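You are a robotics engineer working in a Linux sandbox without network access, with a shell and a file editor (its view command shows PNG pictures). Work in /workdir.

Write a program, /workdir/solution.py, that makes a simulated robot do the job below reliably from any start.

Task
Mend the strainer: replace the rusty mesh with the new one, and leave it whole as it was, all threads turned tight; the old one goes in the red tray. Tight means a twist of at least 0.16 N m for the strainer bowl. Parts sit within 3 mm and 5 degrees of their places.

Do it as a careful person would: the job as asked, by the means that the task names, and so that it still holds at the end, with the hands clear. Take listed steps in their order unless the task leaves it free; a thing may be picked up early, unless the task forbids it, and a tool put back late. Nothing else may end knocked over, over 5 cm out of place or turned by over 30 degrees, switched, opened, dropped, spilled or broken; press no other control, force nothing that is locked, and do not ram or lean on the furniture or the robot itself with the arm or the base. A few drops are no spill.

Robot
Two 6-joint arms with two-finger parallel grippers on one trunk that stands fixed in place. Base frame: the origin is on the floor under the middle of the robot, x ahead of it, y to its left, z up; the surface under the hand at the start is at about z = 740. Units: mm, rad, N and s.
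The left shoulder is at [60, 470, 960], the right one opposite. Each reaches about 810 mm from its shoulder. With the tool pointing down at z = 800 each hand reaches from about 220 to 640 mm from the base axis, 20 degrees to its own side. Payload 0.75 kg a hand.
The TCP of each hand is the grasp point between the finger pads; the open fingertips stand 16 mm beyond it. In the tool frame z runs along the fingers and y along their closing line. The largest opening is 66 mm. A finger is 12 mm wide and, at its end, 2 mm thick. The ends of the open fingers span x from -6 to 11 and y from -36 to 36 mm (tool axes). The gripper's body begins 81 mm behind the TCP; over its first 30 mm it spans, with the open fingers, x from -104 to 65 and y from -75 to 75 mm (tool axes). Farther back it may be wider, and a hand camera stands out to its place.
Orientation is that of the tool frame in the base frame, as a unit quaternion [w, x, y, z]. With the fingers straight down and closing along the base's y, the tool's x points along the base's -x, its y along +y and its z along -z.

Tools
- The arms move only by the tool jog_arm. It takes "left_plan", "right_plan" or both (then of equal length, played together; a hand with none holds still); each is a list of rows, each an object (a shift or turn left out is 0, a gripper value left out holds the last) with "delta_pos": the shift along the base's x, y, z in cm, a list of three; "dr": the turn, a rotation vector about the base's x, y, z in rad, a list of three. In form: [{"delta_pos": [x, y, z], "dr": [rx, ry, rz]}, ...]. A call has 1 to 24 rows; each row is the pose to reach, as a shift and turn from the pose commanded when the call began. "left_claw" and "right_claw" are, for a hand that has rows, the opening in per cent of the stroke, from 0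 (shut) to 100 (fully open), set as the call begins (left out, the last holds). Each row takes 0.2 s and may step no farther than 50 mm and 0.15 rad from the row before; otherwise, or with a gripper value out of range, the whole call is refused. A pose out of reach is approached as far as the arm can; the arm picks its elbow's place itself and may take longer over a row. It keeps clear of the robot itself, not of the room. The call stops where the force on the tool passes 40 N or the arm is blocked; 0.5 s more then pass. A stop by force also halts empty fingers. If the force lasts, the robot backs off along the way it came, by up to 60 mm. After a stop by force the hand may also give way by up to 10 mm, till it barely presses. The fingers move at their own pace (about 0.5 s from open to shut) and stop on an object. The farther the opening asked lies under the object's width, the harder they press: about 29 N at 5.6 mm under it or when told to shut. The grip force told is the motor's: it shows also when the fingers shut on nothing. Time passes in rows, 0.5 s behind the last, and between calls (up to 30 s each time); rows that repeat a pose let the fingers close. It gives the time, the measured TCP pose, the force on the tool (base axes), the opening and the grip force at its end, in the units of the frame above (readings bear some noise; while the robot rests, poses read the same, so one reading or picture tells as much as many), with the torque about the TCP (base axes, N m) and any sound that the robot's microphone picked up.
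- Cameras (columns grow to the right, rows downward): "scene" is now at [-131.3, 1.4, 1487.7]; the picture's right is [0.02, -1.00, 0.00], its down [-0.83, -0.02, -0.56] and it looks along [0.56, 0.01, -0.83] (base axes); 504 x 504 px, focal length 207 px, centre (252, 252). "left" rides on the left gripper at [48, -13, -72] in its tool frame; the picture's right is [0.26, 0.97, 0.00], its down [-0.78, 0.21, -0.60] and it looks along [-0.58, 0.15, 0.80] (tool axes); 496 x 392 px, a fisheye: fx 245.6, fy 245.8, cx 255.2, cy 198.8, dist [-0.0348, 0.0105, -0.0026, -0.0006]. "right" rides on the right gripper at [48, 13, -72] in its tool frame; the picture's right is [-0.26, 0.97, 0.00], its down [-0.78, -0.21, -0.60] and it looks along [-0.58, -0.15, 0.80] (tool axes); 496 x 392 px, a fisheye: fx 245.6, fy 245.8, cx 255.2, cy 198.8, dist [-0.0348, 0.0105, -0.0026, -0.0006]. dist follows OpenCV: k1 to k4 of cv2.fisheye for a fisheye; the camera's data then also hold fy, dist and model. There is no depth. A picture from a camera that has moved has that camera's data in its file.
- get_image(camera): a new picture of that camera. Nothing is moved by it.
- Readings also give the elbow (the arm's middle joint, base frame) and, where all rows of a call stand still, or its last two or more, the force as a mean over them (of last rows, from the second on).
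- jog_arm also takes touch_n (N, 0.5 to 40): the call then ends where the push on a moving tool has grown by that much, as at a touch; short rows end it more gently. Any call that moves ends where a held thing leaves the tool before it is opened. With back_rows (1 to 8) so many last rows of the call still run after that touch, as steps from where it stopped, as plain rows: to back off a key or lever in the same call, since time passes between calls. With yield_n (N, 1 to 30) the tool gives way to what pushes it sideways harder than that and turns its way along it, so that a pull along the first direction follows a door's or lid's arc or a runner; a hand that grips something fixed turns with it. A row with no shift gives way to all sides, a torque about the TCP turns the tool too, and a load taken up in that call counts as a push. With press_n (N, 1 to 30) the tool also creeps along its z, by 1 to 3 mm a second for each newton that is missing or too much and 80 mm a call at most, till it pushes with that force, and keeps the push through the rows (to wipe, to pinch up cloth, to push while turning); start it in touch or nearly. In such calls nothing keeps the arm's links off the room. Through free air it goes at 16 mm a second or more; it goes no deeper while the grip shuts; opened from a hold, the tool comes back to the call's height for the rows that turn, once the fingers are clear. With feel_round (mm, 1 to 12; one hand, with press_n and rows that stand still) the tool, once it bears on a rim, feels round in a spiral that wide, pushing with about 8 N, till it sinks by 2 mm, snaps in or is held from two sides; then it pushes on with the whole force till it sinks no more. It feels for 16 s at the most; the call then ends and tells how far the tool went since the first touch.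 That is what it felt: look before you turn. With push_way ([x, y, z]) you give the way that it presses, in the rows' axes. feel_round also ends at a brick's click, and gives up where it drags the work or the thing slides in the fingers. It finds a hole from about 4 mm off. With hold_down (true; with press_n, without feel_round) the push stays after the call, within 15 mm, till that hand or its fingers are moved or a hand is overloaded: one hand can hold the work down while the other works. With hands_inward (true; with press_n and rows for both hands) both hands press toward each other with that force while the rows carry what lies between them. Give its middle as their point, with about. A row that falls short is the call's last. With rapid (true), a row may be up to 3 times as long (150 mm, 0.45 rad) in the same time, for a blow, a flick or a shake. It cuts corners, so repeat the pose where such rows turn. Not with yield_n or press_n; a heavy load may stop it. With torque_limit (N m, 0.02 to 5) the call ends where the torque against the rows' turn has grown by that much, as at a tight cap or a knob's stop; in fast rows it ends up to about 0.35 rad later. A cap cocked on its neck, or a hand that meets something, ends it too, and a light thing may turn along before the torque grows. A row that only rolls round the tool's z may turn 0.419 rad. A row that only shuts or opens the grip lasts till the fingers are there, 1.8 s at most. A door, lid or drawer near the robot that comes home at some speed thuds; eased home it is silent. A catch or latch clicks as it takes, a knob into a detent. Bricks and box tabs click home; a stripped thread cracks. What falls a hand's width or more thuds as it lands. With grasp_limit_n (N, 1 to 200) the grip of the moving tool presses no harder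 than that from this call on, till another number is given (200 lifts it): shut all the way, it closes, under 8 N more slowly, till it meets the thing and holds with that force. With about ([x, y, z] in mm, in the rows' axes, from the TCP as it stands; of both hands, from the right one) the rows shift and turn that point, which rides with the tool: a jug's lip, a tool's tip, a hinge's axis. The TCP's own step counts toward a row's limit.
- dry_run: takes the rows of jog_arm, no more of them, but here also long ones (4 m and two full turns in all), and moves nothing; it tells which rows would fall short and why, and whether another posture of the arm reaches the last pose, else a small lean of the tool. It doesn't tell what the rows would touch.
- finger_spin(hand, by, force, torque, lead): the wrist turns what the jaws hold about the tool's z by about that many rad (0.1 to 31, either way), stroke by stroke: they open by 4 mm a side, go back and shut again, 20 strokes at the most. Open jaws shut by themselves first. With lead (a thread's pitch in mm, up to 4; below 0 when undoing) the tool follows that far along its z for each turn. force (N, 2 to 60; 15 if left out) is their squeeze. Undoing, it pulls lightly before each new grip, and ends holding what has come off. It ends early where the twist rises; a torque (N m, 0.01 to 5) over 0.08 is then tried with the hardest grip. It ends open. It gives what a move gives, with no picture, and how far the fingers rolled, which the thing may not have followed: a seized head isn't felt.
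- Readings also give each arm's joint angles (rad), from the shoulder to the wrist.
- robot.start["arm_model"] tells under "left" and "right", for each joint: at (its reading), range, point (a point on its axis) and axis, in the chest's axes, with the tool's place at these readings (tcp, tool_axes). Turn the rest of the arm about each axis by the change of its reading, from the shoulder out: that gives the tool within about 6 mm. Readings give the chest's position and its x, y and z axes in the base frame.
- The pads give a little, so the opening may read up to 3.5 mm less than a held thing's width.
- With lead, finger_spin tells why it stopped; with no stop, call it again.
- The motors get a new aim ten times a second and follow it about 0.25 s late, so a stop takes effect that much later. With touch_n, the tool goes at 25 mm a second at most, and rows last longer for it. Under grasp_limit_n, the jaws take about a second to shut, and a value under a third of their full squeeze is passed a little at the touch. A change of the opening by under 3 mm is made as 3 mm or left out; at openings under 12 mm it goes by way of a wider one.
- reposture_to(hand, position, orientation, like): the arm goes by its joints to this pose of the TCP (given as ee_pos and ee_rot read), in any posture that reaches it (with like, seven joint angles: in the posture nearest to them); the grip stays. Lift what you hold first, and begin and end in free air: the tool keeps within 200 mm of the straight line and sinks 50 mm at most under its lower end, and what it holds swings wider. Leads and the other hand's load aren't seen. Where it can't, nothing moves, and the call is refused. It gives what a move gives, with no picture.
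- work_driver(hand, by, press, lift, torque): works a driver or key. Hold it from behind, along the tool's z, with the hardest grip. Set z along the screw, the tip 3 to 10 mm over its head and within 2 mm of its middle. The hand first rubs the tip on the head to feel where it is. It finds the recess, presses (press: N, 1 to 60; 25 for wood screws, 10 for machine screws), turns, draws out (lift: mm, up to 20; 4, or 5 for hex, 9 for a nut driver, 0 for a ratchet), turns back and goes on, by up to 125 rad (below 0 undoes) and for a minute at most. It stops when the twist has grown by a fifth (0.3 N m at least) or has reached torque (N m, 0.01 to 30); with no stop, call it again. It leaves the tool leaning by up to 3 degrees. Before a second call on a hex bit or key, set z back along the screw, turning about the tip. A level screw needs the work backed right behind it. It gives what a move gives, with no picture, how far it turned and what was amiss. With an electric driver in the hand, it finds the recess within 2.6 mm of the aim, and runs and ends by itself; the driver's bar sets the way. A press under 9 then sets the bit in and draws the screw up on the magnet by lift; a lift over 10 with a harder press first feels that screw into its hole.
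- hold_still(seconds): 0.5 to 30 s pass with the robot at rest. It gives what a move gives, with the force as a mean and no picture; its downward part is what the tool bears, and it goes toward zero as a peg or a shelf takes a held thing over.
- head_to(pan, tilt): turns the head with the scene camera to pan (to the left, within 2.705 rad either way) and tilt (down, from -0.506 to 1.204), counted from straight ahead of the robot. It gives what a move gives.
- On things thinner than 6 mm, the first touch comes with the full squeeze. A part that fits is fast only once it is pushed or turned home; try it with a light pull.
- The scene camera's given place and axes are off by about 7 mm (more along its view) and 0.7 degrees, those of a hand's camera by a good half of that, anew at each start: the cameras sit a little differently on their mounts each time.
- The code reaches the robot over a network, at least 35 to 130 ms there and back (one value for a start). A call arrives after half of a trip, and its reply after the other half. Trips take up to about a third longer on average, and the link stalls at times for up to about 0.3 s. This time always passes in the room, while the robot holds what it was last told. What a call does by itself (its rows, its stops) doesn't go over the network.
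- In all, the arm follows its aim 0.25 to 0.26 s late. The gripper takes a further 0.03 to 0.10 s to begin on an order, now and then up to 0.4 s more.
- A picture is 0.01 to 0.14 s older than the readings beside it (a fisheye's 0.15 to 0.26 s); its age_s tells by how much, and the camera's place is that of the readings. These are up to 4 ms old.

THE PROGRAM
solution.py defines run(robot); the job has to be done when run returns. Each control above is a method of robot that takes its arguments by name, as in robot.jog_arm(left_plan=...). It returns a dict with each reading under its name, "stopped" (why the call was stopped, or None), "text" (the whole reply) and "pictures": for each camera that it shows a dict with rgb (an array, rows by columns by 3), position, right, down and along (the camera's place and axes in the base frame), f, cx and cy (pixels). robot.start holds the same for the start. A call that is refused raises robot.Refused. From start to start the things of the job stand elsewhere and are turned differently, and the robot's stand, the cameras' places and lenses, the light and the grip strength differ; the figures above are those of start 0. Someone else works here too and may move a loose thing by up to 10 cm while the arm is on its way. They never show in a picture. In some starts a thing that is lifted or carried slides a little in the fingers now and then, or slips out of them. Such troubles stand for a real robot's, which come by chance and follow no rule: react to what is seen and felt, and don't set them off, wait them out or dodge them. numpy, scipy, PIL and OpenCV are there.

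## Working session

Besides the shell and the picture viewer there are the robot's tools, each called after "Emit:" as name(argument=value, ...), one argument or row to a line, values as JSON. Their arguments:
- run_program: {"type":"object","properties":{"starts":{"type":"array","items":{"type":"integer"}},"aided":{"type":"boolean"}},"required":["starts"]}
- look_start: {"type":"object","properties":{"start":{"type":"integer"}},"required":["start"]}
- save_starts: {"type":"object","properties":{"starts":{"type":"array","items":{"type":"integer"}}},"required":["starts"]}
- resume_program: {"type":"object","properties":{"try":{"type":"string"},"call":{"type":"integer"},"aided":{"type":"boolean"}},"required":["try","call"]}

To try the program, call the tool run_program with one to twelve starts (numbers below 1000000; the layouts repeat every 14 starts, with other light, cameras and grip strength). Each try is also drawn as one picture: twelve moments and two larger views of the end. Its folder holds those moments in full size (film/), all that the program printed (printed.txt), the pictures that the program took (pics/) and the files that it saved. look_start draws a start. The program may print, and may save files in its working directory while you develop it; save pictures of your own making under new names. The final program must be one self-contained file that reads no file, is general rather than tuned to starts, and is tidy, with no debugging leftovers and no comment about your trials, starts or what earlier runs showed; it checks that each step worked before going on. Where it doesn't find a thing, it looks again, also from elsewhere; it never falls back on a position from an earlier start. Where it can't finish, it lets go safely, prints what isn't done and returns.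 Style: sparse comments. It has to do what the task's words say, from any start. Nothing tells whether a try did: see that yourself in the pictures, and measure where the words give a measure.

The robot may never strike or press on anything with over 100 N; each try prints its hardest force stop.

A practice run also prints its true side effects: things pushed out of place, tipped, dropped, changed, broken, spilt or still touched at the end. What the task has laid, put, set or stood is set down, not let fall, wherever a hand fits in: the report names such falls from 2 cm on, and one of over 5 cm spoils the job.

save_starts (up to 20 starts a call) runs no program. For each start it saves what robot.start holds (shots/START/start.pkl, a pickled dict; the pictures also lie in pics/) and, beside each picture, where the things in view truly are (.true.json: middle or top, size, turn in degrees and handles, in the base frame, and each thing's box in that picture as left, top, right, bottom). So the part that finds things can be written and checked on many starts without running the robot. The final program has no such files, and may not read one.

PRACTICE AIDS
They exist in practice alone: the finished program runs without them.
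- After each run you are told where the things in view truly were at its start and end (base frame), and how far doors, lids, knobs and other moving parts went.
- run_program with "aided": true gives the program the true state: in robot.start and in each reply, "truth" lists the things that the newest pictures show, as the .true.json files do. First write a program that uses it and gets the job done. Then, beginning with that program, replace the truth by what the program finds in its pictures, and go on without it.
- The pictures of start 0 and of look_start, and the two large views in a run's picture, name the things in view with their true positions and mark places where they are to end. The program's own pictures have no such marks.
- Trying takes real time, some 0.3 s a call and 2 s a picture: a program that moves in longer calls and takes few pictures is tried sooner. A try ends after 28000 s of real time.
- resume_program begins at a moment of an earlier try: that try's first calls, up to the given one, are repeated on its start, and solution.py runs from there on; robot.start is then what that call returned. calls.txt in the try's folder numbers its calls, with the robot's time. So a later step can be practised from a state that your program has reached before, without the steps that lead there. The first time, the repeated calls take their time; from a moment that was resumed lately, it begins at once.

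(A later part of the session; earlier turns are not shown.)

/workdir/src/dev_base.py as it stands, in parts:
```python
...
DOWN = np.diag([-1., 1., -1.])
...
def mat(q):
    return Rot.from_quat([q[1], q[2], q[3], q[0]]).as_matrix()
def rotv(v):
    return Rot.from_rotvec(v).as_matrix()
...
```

View /tmp/m.png

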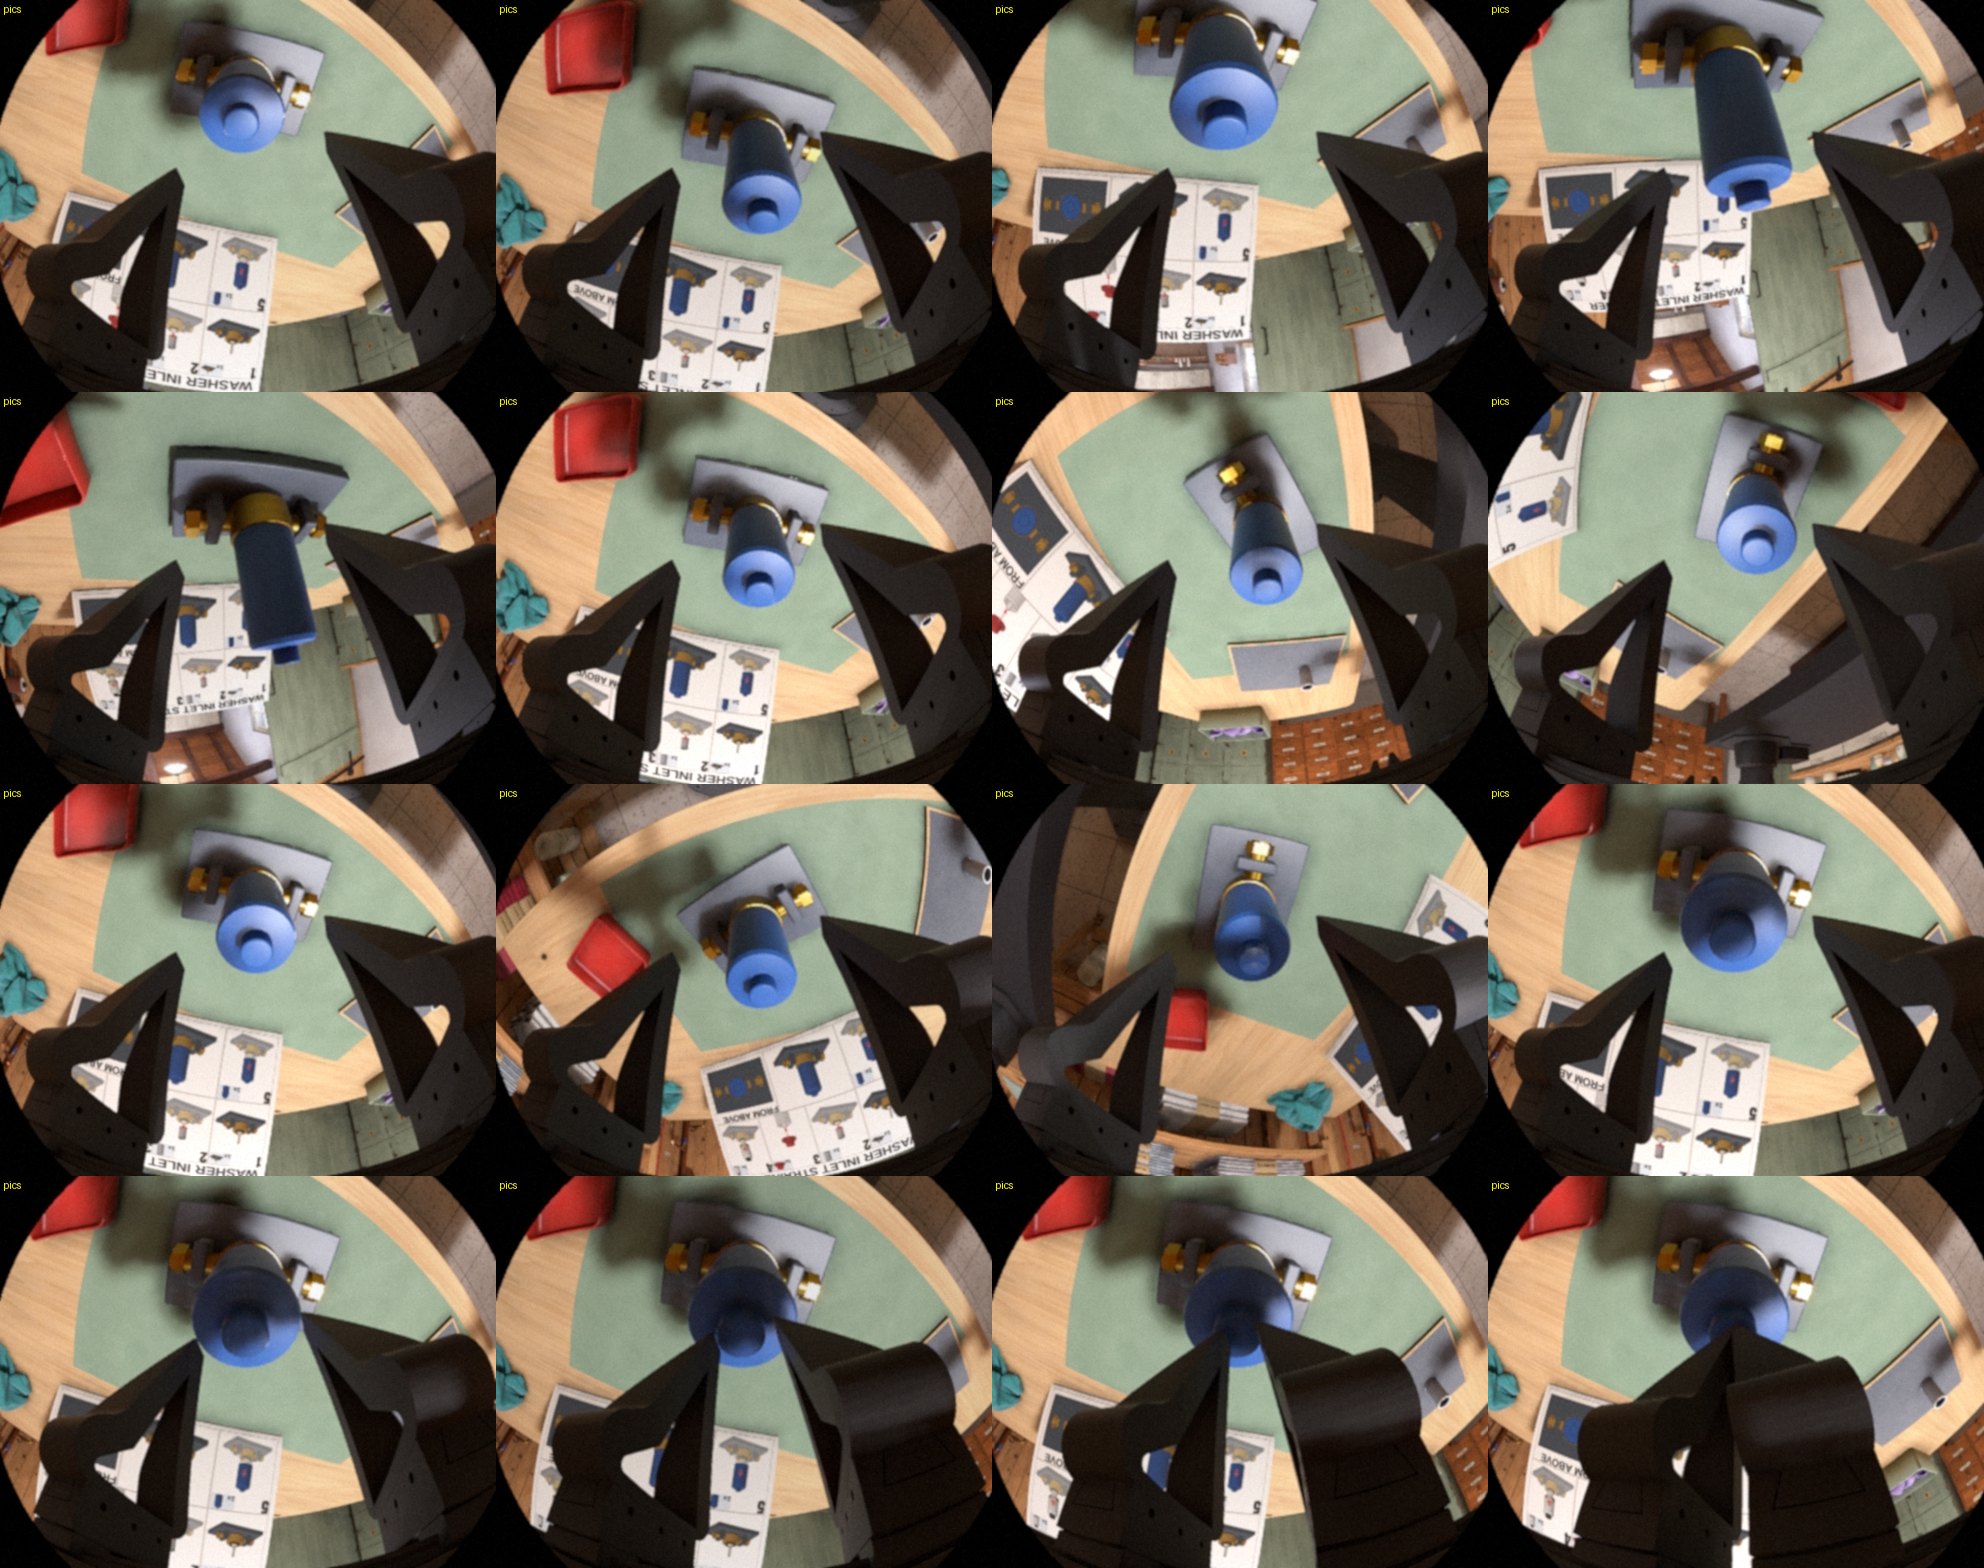

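```bash
cd /workdir; cat > tools/lib.py <<'E'
import pickle, math, sys
import numpy as np, cv2
from scipy.spatial.transform import Rotation as Rot
from scipy.optimize import least_squares
sys.path.insert(0,'/workdir/src')
from dev_base import mat, rotv, tool, DOWN
def load(run):
    return pickle.load(open(f'/workdir/runs/{run}/log.pkl','rb'))
def camR(p): 
    M=np.array([p['right'],p['down'],p['along']]).T
    u,_,v=np.linalg.svd(M); return u@v
def proj(p,X,R=None,t=None):
    R=camR(p) if R is None else R; t=np.array(p['position']) if t is None else t
    q=(np.asarray(X,float)-t)@R
    if 'dist' in p:
        r=np.hypot(q[...,0],q[...,1])+1e-12; th=np.arctan2(r,q[...,2]); k=p['dist']; t2=th*th
        d=th*(1+t2*(k[0]+t2*(k[1]+t2*(k[2]+t2*k[3]))))/r
        return np.stack([p['cx']+p['f']*q[...,0]*d,p['cy']+p['fy']*q[...,1]*d],-1)
    return np.stack([p['cx']+p['f']*q[...,0]/q[...,2],p['cy']+p['f']*q[...,1]/q[...,2]],-1)
def ray(p,uv):
    uv=np.asarray(uv,float)
    x=(uv[...,0]-p['cx'])/p['f']; y=(uv[...,1]-p['cy'])/p.get('fy',p['f'])
    if 'dist' in p:
        d=np.hypot(x,y)+1e-12; th=d.copy(); k=p['dist']
        for i in range(8):
            t2=th*th; th=d/(1+t2*(k[0]+t2*(k[1]+t2*(k[2]+t2*k[3]))))
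        return np.stack([np.sin(th)*x/d,np.sin(th)*y/d,np.cos(th)],-1)
    v=np.stack([x,y,np.ones_like(x)],-1); return v/np.linalg.norm(v,axis=-1,keepdims=True)
def circ(c,r,n=60):
    a=np.linspace(0,2*np.pi,n); return np.array(c)+r*np.stack([np.cos(a),np.sin(a),0*a],1)
def rect(c,yaw,sx,sy,n=15):
    P=np.array([[1,1,0],[-1,1,0],[-1,-1,0],[1,-1,0],[1,1,0]])*[sx/2,sy/2,0]
    P=np.concatenate([np.linspace(P[i],P[i+1],n) for i in range(4)])
    return P@rotv([0,0,yaw]).T+c
def up(p,s=3): return cv2.resize(np.ascontiguousarray(p['rgb']),None,fx=s,fy=s,interpolation=cv2.INTER_CUBIC)
def line(im,uv,col,s=3):
    cv2.polylines(im,[np.round(((uv+.5)*s-.5)*16).astype(np.int32)],False,col,1,cv2.LINE_AA,4)
def dots(im,uv,col,s=3,r=1):
    for q in np.reshape(uv,(-1,2)):
        if np.all(np.abs(q)<5000): cv2.circle(im,tuple(np.round(((q+.5)*s-.5)*16).astype(int).tolist()),int(r*16),col,-1,cv2.LINE_AA,4)
def mont(ims,cols,out='/tmp/m.png'):
    h=max(i.shape[0] for i in ims); w=max(i.shape[1] for i in ims)
    W=np.zeros((h*((len(ims)+cols-1)//cols),w*cols,3),np.uint8)
    for i,im in enumerate(ims): W[(i//cols)*h:(i//cols)*h+im.shape[0],(i%cols)*w:(i%cols)*w+im.shape[1]]=im
    cv2.imwrite(out,W[...,::-1])
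def pics(log,cam):
    return [(i,r,r['pictures'][cam]) for i,(t,r) in enumerate(log) if cam in r.get('pictures',{})]
def label(im,t):
    cv2.putText(im,str(t),(4,16),cv2.FONT_HERSHEY_SIMPLEX,.55,(255,255,0),1,cv2.LINE_AA); return im
E
cat > /tmp/a.py <<'E'
import sys; sys.path.insert(0,'/workdir/tools')
from lib import *
log=load('004_start0'); P=pics(log,'right')
ims=[]
for i,r,p in [P[k] for k in (2,4,5,8)]:
    im=up(p)
    for z,rr in ((798,29),(902,29),(914,10)): line(im,proj(p,circ([438,-96,z],rr)),(255,0,0))
    for z in (740,750): line(im,proj(p,rect([438,-96,z],math.radians(-75),170,120)),(255,255,0))
    Rt=mat(r['right_ee_rot']); 
    tips=np.array([[x,y,16] for x in (-6,0,6) for y in (-33,33)])@Rt.T+r['right_ee_pos']
    dots(im,proj(p,tips),(0,255,255),r=2)
    print(Rt.T@(np.array(p['position'])-r['right_ee_pos']), (Rt.T@camR(p)).round(4).T.tolist())
    ims.append(im[:850,400:1200])
mont(ims,2)
E
python3 /tmp/a.py
```

```text
Traceback (most recent call last):
  File "/tmp/a.py", line 9, in <module>
    Rt=mat(r['right_ee_rot']);
           ~^^^^^^^^^^^^^^^^
KeyError: 'right_ee_rot'
```

View /tmp/m.png

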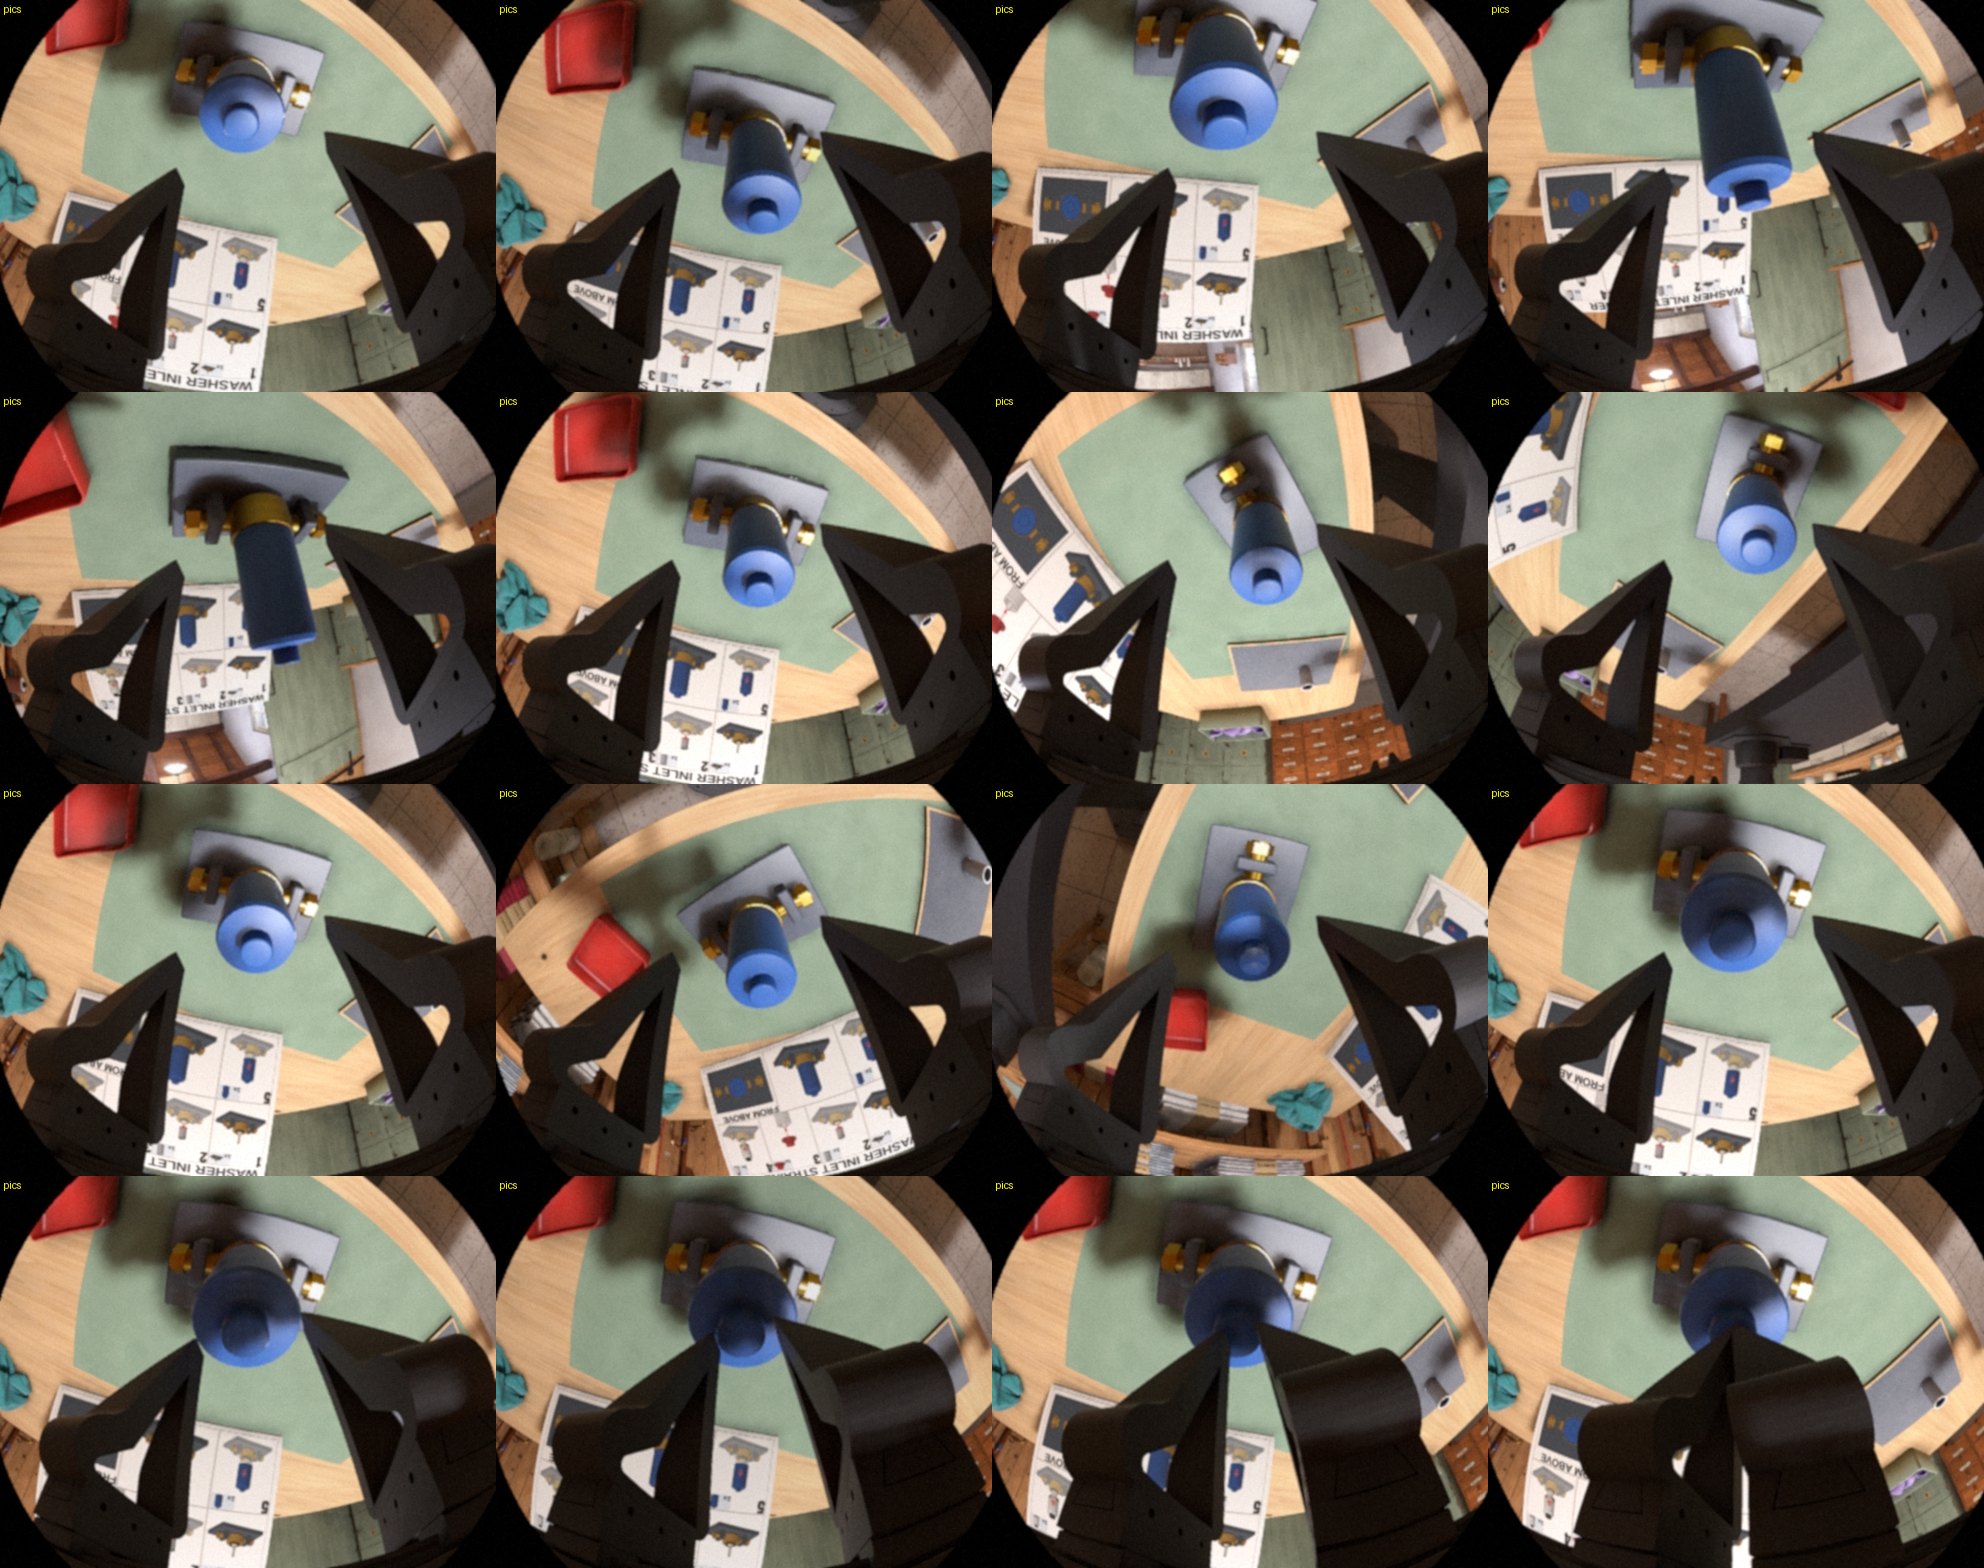

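```bash
cd /workdir; python3 - <<'E'
s=open('tools/lib.py').read()
s=s.replace("    return pickle.load(open(f'/workdir/runs/{run}/log.pkl','rb'))","""    L=pickle.load(open(f'/workdir/runs/{run}/log.pkl','rb')); out=[]; last={}
    for t,r in L:
        last={**last,'pictures':{},**r}; out.append((t,last))
    return out""")
open('tools/lib.py','w').write(s)
E
rm /tmp/m.png; python3 /tmp/a.py
```

```text
[ 48.93052188  13.10152486 -72.88781843] [[-0.2539, 0.9672, 0.0], [-0.7754, -0.2035, -0.5979], [-0.5783, -0.1518, 0.8016]]
[ 48.14339515  12.90706097 -72.73157004] [[-0.2576, 0.9663, -0.0007], [-0.7746, -0.2069, -0.5977], [-0.5777, -0.1534, 0.8017]]
[ 48.30767196  13.12282199 -73.03061258] [[-0.2563, 0.9666, 0.0002], [-0.7755, -0.2055, -0.597], [-0.577, -0.1532, 0.8022]]
[ 48.45984003  12.93134664 -72.64216529] [[-0.255, 0.967, 0.0011], [-0.7756, -0.2038, -0.5975], [-0.5775, -0.1532, 0.8019]]
```

View /tmp/m.png

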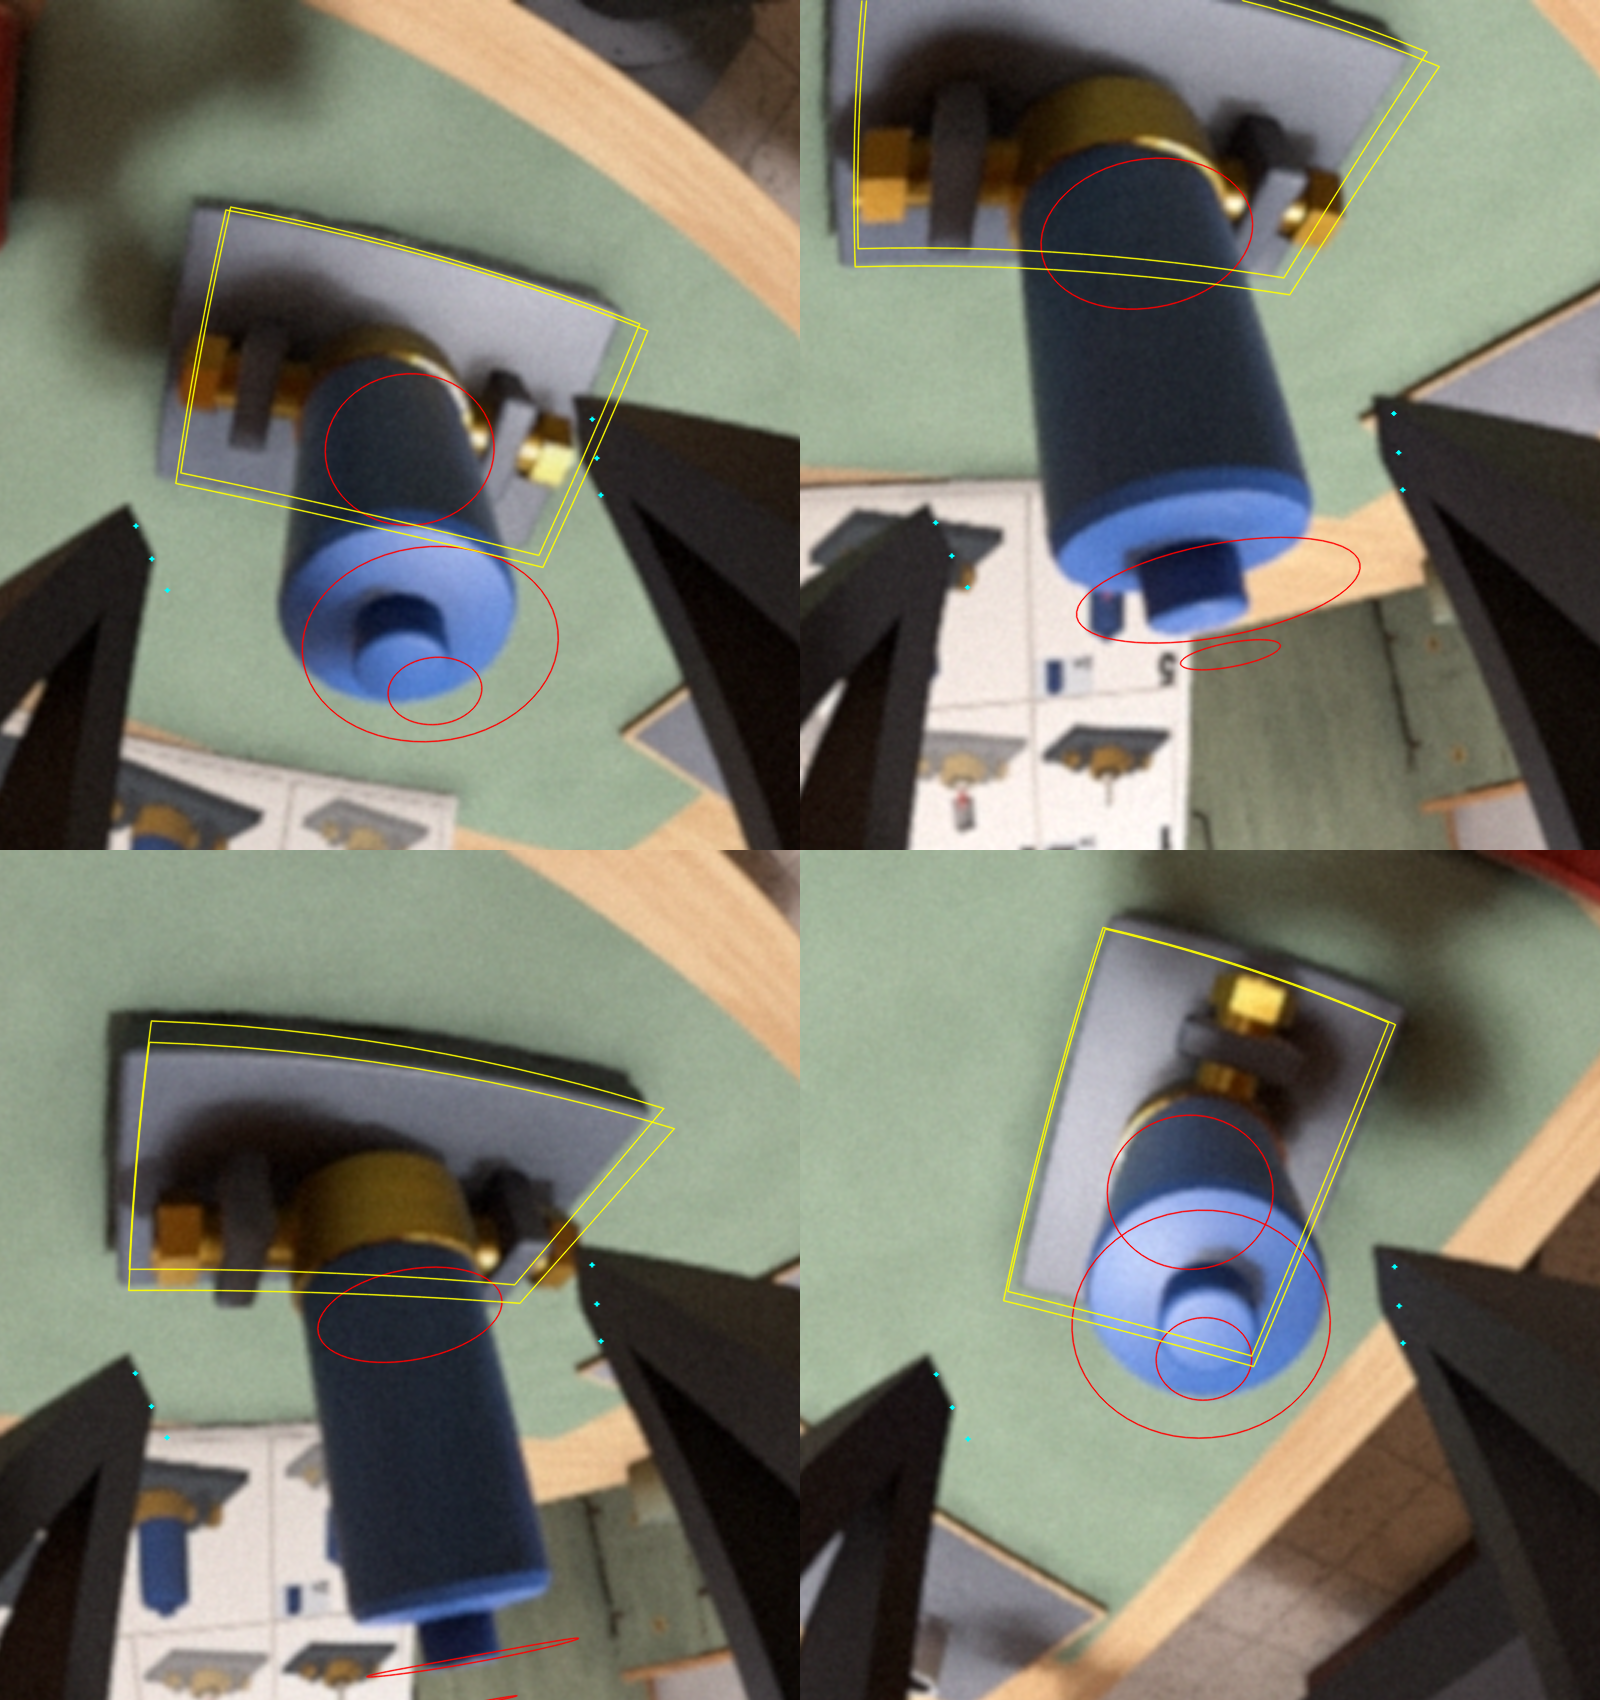

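```bash
cd /workdir; cat > tools/fit0.py <<'E'
from lib import *
from scipy.ndimage import map_coordinates, gaussian_filter1d
def hit_cyl(C,P,r,z0,z1):
    d=P-C; a=d[:,0]**2+d[:,1]**2+1e-9; b=C[0]*d[:,0]+C[1]*d[:,1]; c=C[0]**2+C[1]**2-r*r
    disc=b*b-a*c; s=np.sqrt(np.maximum(disc,0)); t0=(-b-s)/a; t1=(-b+s)/a
    dz=np.where(np.abs(d[:,2])<1e-9,1e-9,d[:,2]); u0=(z0-C[2])/dz; u1=(z1-C[2])/dz
    lo=np.maximum(np.maximum(t0,np.minimum(u0,u1)),0); hi=np.minimum(np.minimum(t1,np.maximum(u0,u1)),1)
    return (disc>0)&(hi>lo)
def hit_box(C,P,lo,hi):
    d=P-C; d=np.where(np.abs(d)<1e-9,1e-9,d); a=(np.array(lo)-C)/d; b=(np.array(hi)-C)/d
    return np.minimum(np.maximum(a,b).min(1),1)>np.maximum(np.minimum(a,b).max(1),0)
def ring(r,z,n=48):
    a=np.arange(n)*2*np.pi/n; return np.stack([r*np.cos(a),r*np.sin(a),z+0*a],1),np.stack([-np.sin(a),np.cos(a),0*a],1)
def seg(a,b,n):
    a=np.array(a,float);b=np.array(b,float); s=(np.arange(n)+.5)/n
    return a+s[:,None]*(b-a),np.tile((b-a)/np.linalg.norm(b-a),(n,1))
def sides(C,r,z0,z1,n):
    d=max(np.hypot(C[0],C[1]),r+1e-3); a=math.atan2(C[1],C[0]); b=math.acos(r/d); o=[]
    for s in (-1,1):
        x,y=r*math.cos(a+s*b),r*math.sin(a+s*b); o.append(seg([x,y,z0],[x,y,z1],n))
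    return np.concatenate([o[0][0],o[1][0]]),np.concatenate([o[0][1],o[1][1]])
def cat(L): return np.concatenate([l[0] for l in L]),np.concatenate([l[1] for l in L])
def find(p,uv,nrm,L,pull=None):
    img=p.setdefault('_f',np.sqrt(cv2.GaussianBlur(p['rgb'].astype(np.float32),(0,0),.6)+4)*16)
    s=np.arange(-L-1,L+1.01,.5); tan=np.stack([-nrm[:,1],nrm[:,0]],1); prof=0
    for k in (-1,0,1):
        q=(uv+k*tan)[:,None]+s[None,:,None]*nrm[:,None]
        prof=prof+cv2.remap(img,q[...,0].astype(np.float32),q[...,1].astype(np.float32),cv2.INTER_LINEAR)/3
    g=np.linalg.norm(prof[:,2:]-prof[:,:-2],axis=2); s=s[1:-1]
    pk=(g[:,1:-1]>=g[:,2:])&(g[:,1:-1]>g[:,:-2])
    sc=np.where(pk,np.sqrt(g[:,1:-1])*np.exp(-.5*(s[1:-1]/(.7*L))**2),0)
    j=sc.argmax(1)+1; i=np.arange(len(j)); a,b,c=g[i,j-1],g[i,j],g[i,j+1]
    off=s[j]+.25*(a-c)/np.minimum(a-2*b+c,-1e-6)
    return off,np.where(sc.max(1)>0,b,0)
def fingermask(p):
    if '_m' not in p:
        g=cv2.GaussianBlur(p['rgb'],(0,0),1).astype(int); m=((g.max(2)<70)&(g[...,2]-g[...,0]<8)).astype(np.uint8)
        m=cv2.morphologyEx(m,cv2.MORPH_OPEN,np.ones((3,3))); n,l=cv2.connectedComponents(m)
        keep=np.unique(np.r_[l[-3,:],l[0,0],l[0,-1]]); m=np.isin(l,keep[keep>0]).astype(np.uint8)
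        p['_m']=cv2.dilate(m,np.ones((9,9)))
    return p['_m']
def free(p,uv):
    h,w=p['rgb'].shape[:2]; ok=(uv[:,0]>3)&(uv[:,0]<w-4)&(uv[:,1]>3)&(uv[:,1]<h-4)
    q=np.clip(np.round(uv).astype(int),0,[w-1,h-1]); return ok&(fingermask(p)[q[:,1],q[:,0]]==0)
def bundle(items,model,dims,freed,Ls=(10,8,5,4,3,2,2),prior=(.1,30),verbose=True):
    """items: dicts p, Ro, to (object pose), x (6: camera pose correction)"""
    dims=dict(dims)
    def cam(it,x):
        p=it['p']; R=it['Ro'].T@rotv(x[:3])@camR(p); C=it['Ro'].T@(p['position']+x[3:]-it['to']); return R,C
    for n,L in enumerate(Ls):
        for it in items:
            R,C=cam(it,it['x']); P,T,vis=it.get('model',model)(C,dims,True); p=it['p']
            uv=proj(p,P,R,C); t=proj(p,P+.1*T,R,C)-uv; t/=np.linalg.norm(t,axis=1,keepdims=True)+1e-12; nr=np.stack([-t[:,1],t[:,0]],1)
            off,st=find(p,uv,nr,L); k=vis&free(p,uv)&(st>2.5)
            it['k']=k; it['n']=nr[k]; it['q']=(uv+off[:,None]*nr)[k]; it['w']=np.minimum(st[k]/8,1); it['uv']=uv[vis]
        fr=freed if n>=3 else []
        def res1(it,x,d):
            R,C=cam(it,x); P,T,_=it.get('model',model)(C,d,False)
            return np.r_[((proj(it['p'],P[it['k']],R,C)-it['q'])*it['n']).sum(1)*it['w'],x[:3]/prior[0],x[3:]/prior[1]]
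        for rep in range(3):
            H=np.zeros((6*len(items)+len(fr),)*2); g=np.zeros(len(H))
            for i,it in enumerate(items):
                r=res1(it,it['x'],dims); J=[]
                for j in range(6):
                    e=np.zeros(6); e[j]=1e-4 if j<3 else 1e-2; J.append((res1(it,it['x']+e,dims)-r)/e[j])
                for f in fr: J.append((res1(it,it['x'],{**dims,f:dims[f]+.01})-r)/.01)
                J=np.array(J).T; w=1/(1+(r/(.15*L+.1))**2); w[-6:]=1
                idx=np.r_[6*i:6*i+6,6*len(items):len(H)]
                H[np.ix_(idx,idx)]+=J.T@(J*w[:,None]); g[idx]+=J.T@(w*r); it['r']=r[:-6]
            H[range(6*len(items),len(H)),range(6*len(items),len(H))]+=.5
            dx=-np.linalg.solve(H,g)
            for i,it in enumerate(items): it['x']=it['x']+dx[6*i:6*i+6]
            for j,f in enumerate(fr): dims[f]+=dx[6*len(items)+j]
    if verbose: print({k:round(v,2) for k,v in dims.items()})
    return dims
def show(it,s=3,box=None):
    im=up(it['p'],s); dots(im,it['uv'],(255,0,0),s,1); dots(im,it['q'],(255,255,0),s,.7)
    lo=np.maximum(it['uv'].min(0)-10,0)*s; hi=(it['uv'].max(0)+10)*s
    return im[int(lo[1]):int(hi[1]),int(lo[0]):int(hi[0])]
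def plate(C,d):
    a,b,z=d['a'],d['b'],d['pz']; K=[(a,b),(-a,b),(-a,-b),(a,-b)]
    return cat([seg((*K[i],z),(*K[(i+1)%4],z),24 if i%2==0 else 17) for i in range(4)])
def covered(C,d,vis):
    P,T=cat([plate(C,d),ring(d['cr'],d['cz0']),sides(C,d['cr'],d['cz0'],d['cz1'],18),ring(d['cr'],d['cz1']),ring(d['cr2'],d['cz2']),ring(d['kr'],d['kz'],24),sides(C,d['kr'],d['cz2'],d['kz'],3),ring(d['br'],d['pz']),sides(C,d['br'],d['pz'],d['cz0'],6)])
    v=None
    if vis:
        e=.3; v=~(hit_cyl(C,P,d['cr']-e,d['cz0'],d['cz1']-e)|hit_cyl(C,P,d['cr2']-e,d['cz0'],d['cz2']-e)|hit_cyl(C,P,d['kr']-e,d['cz0'],d['kz']-e)|hit_cyl(C,P,d['br']-e,0,d['cz0']-e)|hit_box(C,P,(-80,-14,20),(80,14,52))|hit_box(C,P,(42,-22,0),(58,22,56))|hit_box(C,P,(-58,-22,0),(-42,22,56)))
    return P,T,v
E
cat > /tmp/a.py <<'E'
import sys; sys.path.insert(0,'/workdir/tools')
from fit0 import *
log=load('004_start0'); P=pics(log,'right')[1:13]
Ro=rotv([0,0,math.radians(-75)]); to=np.array([438,-96,740.])
items=[dict(p=p,rd=r,Ro=Ro,to=to,x=np.zeros(6)) for i,r,p in P]
dims=dict(a=85,b=60,pz=12,cr=29,cz0=58,cz1=156,cr2=26,cz2=160,kr=10,kz=174,br=31)
# coarse: shift so blue centroid matches
for it in items:
    p=it['p']; g=p['rgb'].astype(int); m=((g[...,2]-g[...,0]>12)&(g[...,2]>1.3*g[...,0])&(g[...,2]>1.1*g[...,1])).astype(np.uint8)
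    n,l,s,c=cv2.connectedComponentsWithStats(m); k=1+s[1:,4].argmax()
    hull=cv2.convexHull(proj(p,np.r_[circ([438,-96,798],29),circ([438,-96,898],29),circ([438,-96,914],10)]).astype(np.float32)); M=cv2.moments(hull)
    M2=cv2.moments(cv2.convexHull(np.argwhere(l==k)[:,::-1].astype(np.float32)))
    a=camR(p)@ray(p,[M2['m10']/M2['m00'],M2['m01']/M2['m00']]); b=camR(p)@ray(p,[M['m10']/M['m00'],M['m01']/M['m00']])
    it['x'][:3]=np.cross(a,b)
dims=bundle(items,covered,dims,['pz','cz0','cz1','cr2','cz2','kr','br','cr','kz'],Ls=(10,8,6,5,4,3,3,2,2,2))
for it in items:
    r=it['rd']; x=it['x']; p=it['p']; Rt=mat(r['right_ee_rot']); o=np.array(r['right_ee_pos'])-p['position']
    print(np.degrees(x[:3]).round(2),'tool',np.degrees(Rt.T@x[:3]).round(2),'cam',x[3:].round(1),'tcp',(x[3:]+rotv(x[:3])@o-o).round(1),len(it['r']),np.median(np.abs(it['r'])).round(2),r['right_joint angles'],r['right_ft_force'])
pickle.dump(items,open('/tmp/items.pkl','wb'))
mont([show(items[k]) for k in (0,2,3,4,6,9)],3)
E
rm /tmp/m.png; python3 /tmp/a.py
```

```text
{'a': 85, 'b': 60, 'pz': np.float64(12.16), 'cr': np.float64(28.61), 'cz0': np.float64(56.01), 'cz1': np.float64(155.65), 'cr2': np.float64(26.92), 'cz2': np.float64(159.18), 'kr': np.float64(9.86), 'kz': np.float64(174.54), 'br': np.float64(30.19)}
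[ 2.09 -0.45 -0.8 ] tool [-1.17 -1.8   0.79] cam [-4.8  1.6  5.1] tcp [-3.9  3.6  6.4] 257 0.36 [0.778, 0.674, 0.0, 0.84, 0.007, 1.627, -0.005] [-13.1, -13.5, -4.7]
[ 1.72 -0.02 -0.87] tool [-1.21 -1.22  0.87] cam [-3.7  3.8  6.2] tcp [-3.3  5.3  7. ] 244 0.28 [0.784, 0.419, 0.0, 1.342, -0.003, 1.379, 0.002] [9.9, 11.2, -1.1]
[ 1.71 -0.24 -0.7 ] tool [-0.75 -1.37  1.01] cam [-5.4  3.1  6.6] tcp [-4.7  3.9  8.1] 175 0.23 [0.78, 0.407, 0.0, 1.436, 0.002, 0.953, -0.003] [1.2, 1.9, -3.0]
[ 4.63 -3.01 -1.62] tool [-0.05 -5.4   1.99] cam [-15.8  -3.7  -2.4] tcp [-13.   -3.3   5.1] 170 0.51 [0.778, 0.164, 0.0, 1.993, 0.009, 0.372, -0.005] [6.3, 5.8, -0.7]
[ 4.37 -4.35  4.09] tool [-2.35 -6.17 -3.34] cam [ -0.4 -15.4 -11.4] tcp [-1.9 -8.6 -2.4] 178 0.53 [0.78, 0.094, 0.0, 2.267, -0.003, 0.178, 0.002] [5.7, 4.1, -1.7]
[ 1.85 -0.18 -0.74] tool [-1.18 -1.43  0.74] cam [-4.1  4.2  6.5] tcp [-3.5  6.   7.4] 243 0.25 [0.782, 0.412, 0.0, 1.281, 0.0, 1.45, -0.002] [-9.5, -8.4, -3.7]
[ 1.5  -0.59 -2.39] tool [ 0.6  -1.51  2.38] cam [-7.4  1.7  5.8] tcp [-4.6  3.1  7.2] 247 0.32 [0.688, 0.497, 0.0, 1.147, 0.003, 1.503, -0.89] [6.4, 5.0, 3.7]
[ 1.48 -1.41 -1.19] tool [2.05 0.02 1.17] cam [-6.1 -0.7  5.9] tcp [-3.4  1.7  6.4] 254 0.28 [0.726, 0.674, 0.0, 0.841, 0.005, 1.623, -1.663] [-1.8, -1.4, 0.2]
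[ 1.52  0.1  -0.81] tool [-1.16 -0.99  0.81] cam [-2.   3.5  3.8] tcp [-1.8  4.8  4.4] 248 0.23 [0.782, 0.525, 0.0, 1.094, -0.003, 1.522, 0.003] [13.7, 13.0, 1.8]
[ 2.27 -0.03 -0.81] tool [-2.27  0.03  0.81] cam [-2.3  4.7  8.9] tcp [-2.4  6.9  8.4] 237 0.25 [0.874, 0.487, 0.0, 1.162, -0.005, 1.497, 0.899] [12.4, 14.8, 2.1]
[ 1.95 -0.75 -0.77] tool [-1.87  0.92  0.77] cam [-2.8  4.3 10.5] tcp [-2.4  6.5  9.3] 205 0.31 [0.833, 0.681, 0.0, 0.829, 0.002, 1.634, 1.656] [-12.7, -13.9, -5.8]
[ 2.2  -0.42 -0.69] tool [-1.29 -1.85  0.65] cam [-4.2  3.   7.3] tcp [-3.4  5.3  8.5] 242 0.41 [0.775, 0.688, 0.0, 0.953, 0.003, 1.525, -0.007] [13.0, 13.3, 1.5]
```

View /tmp/m.png

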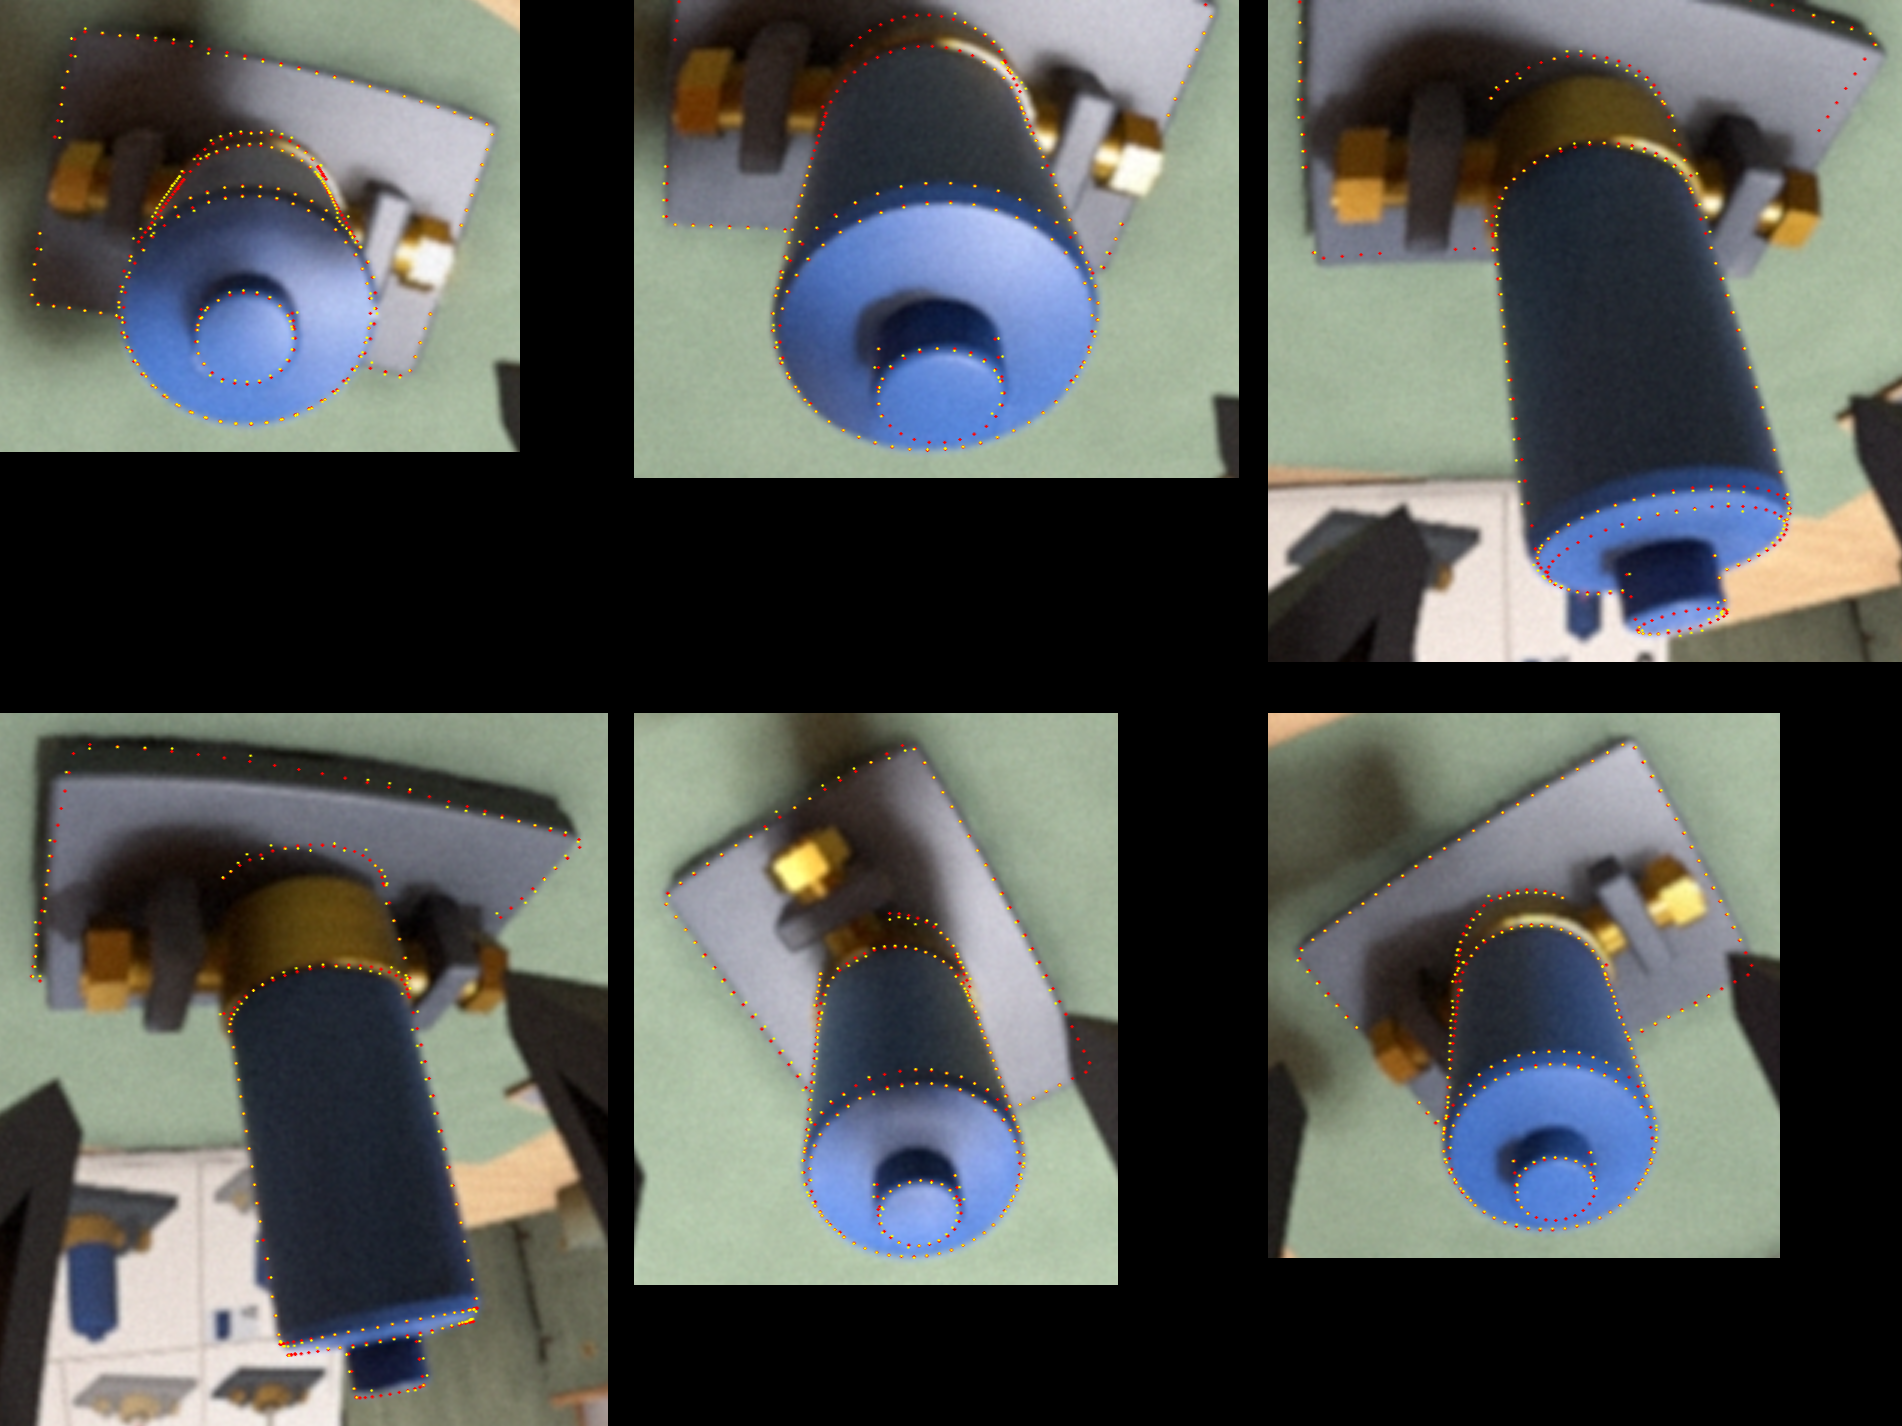

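```bash
cd /workdir; cat > /tmp/a.py <<'E'
import sys; sys.path.insert(0,'/workdir/tools')
from fit0 import *
ims=[]
for s in (0,1,2,3,4,5):
    d=pickle.load(open(f'shots/{s}/start.pkl','rb')); p=d['pictures']['right']; Rt=mat(d['right_ee_rot'])
    im=(255*(up(p,2)/255.)**.55).astype(np.uint8)
    dots(im,proj(p,np.array([[x,y,16] for x in (-6,0,6) for y in (-33,33)])@Rt.T+d['right_ee_pos']),(255,0,0),2,2)
    dots(im,proj(p,np.array([[0,y,0] for y in (-33,0,33)])@Rt.T+d['right_ee_pos']),(0,255,255),2,2)
    ims.append(label(im[200:780,200:900].copy(),s))
mont(ims,3)
E
rm /tmp/m.png; python3 /tmp/a.py
```

```text
(no output)
```

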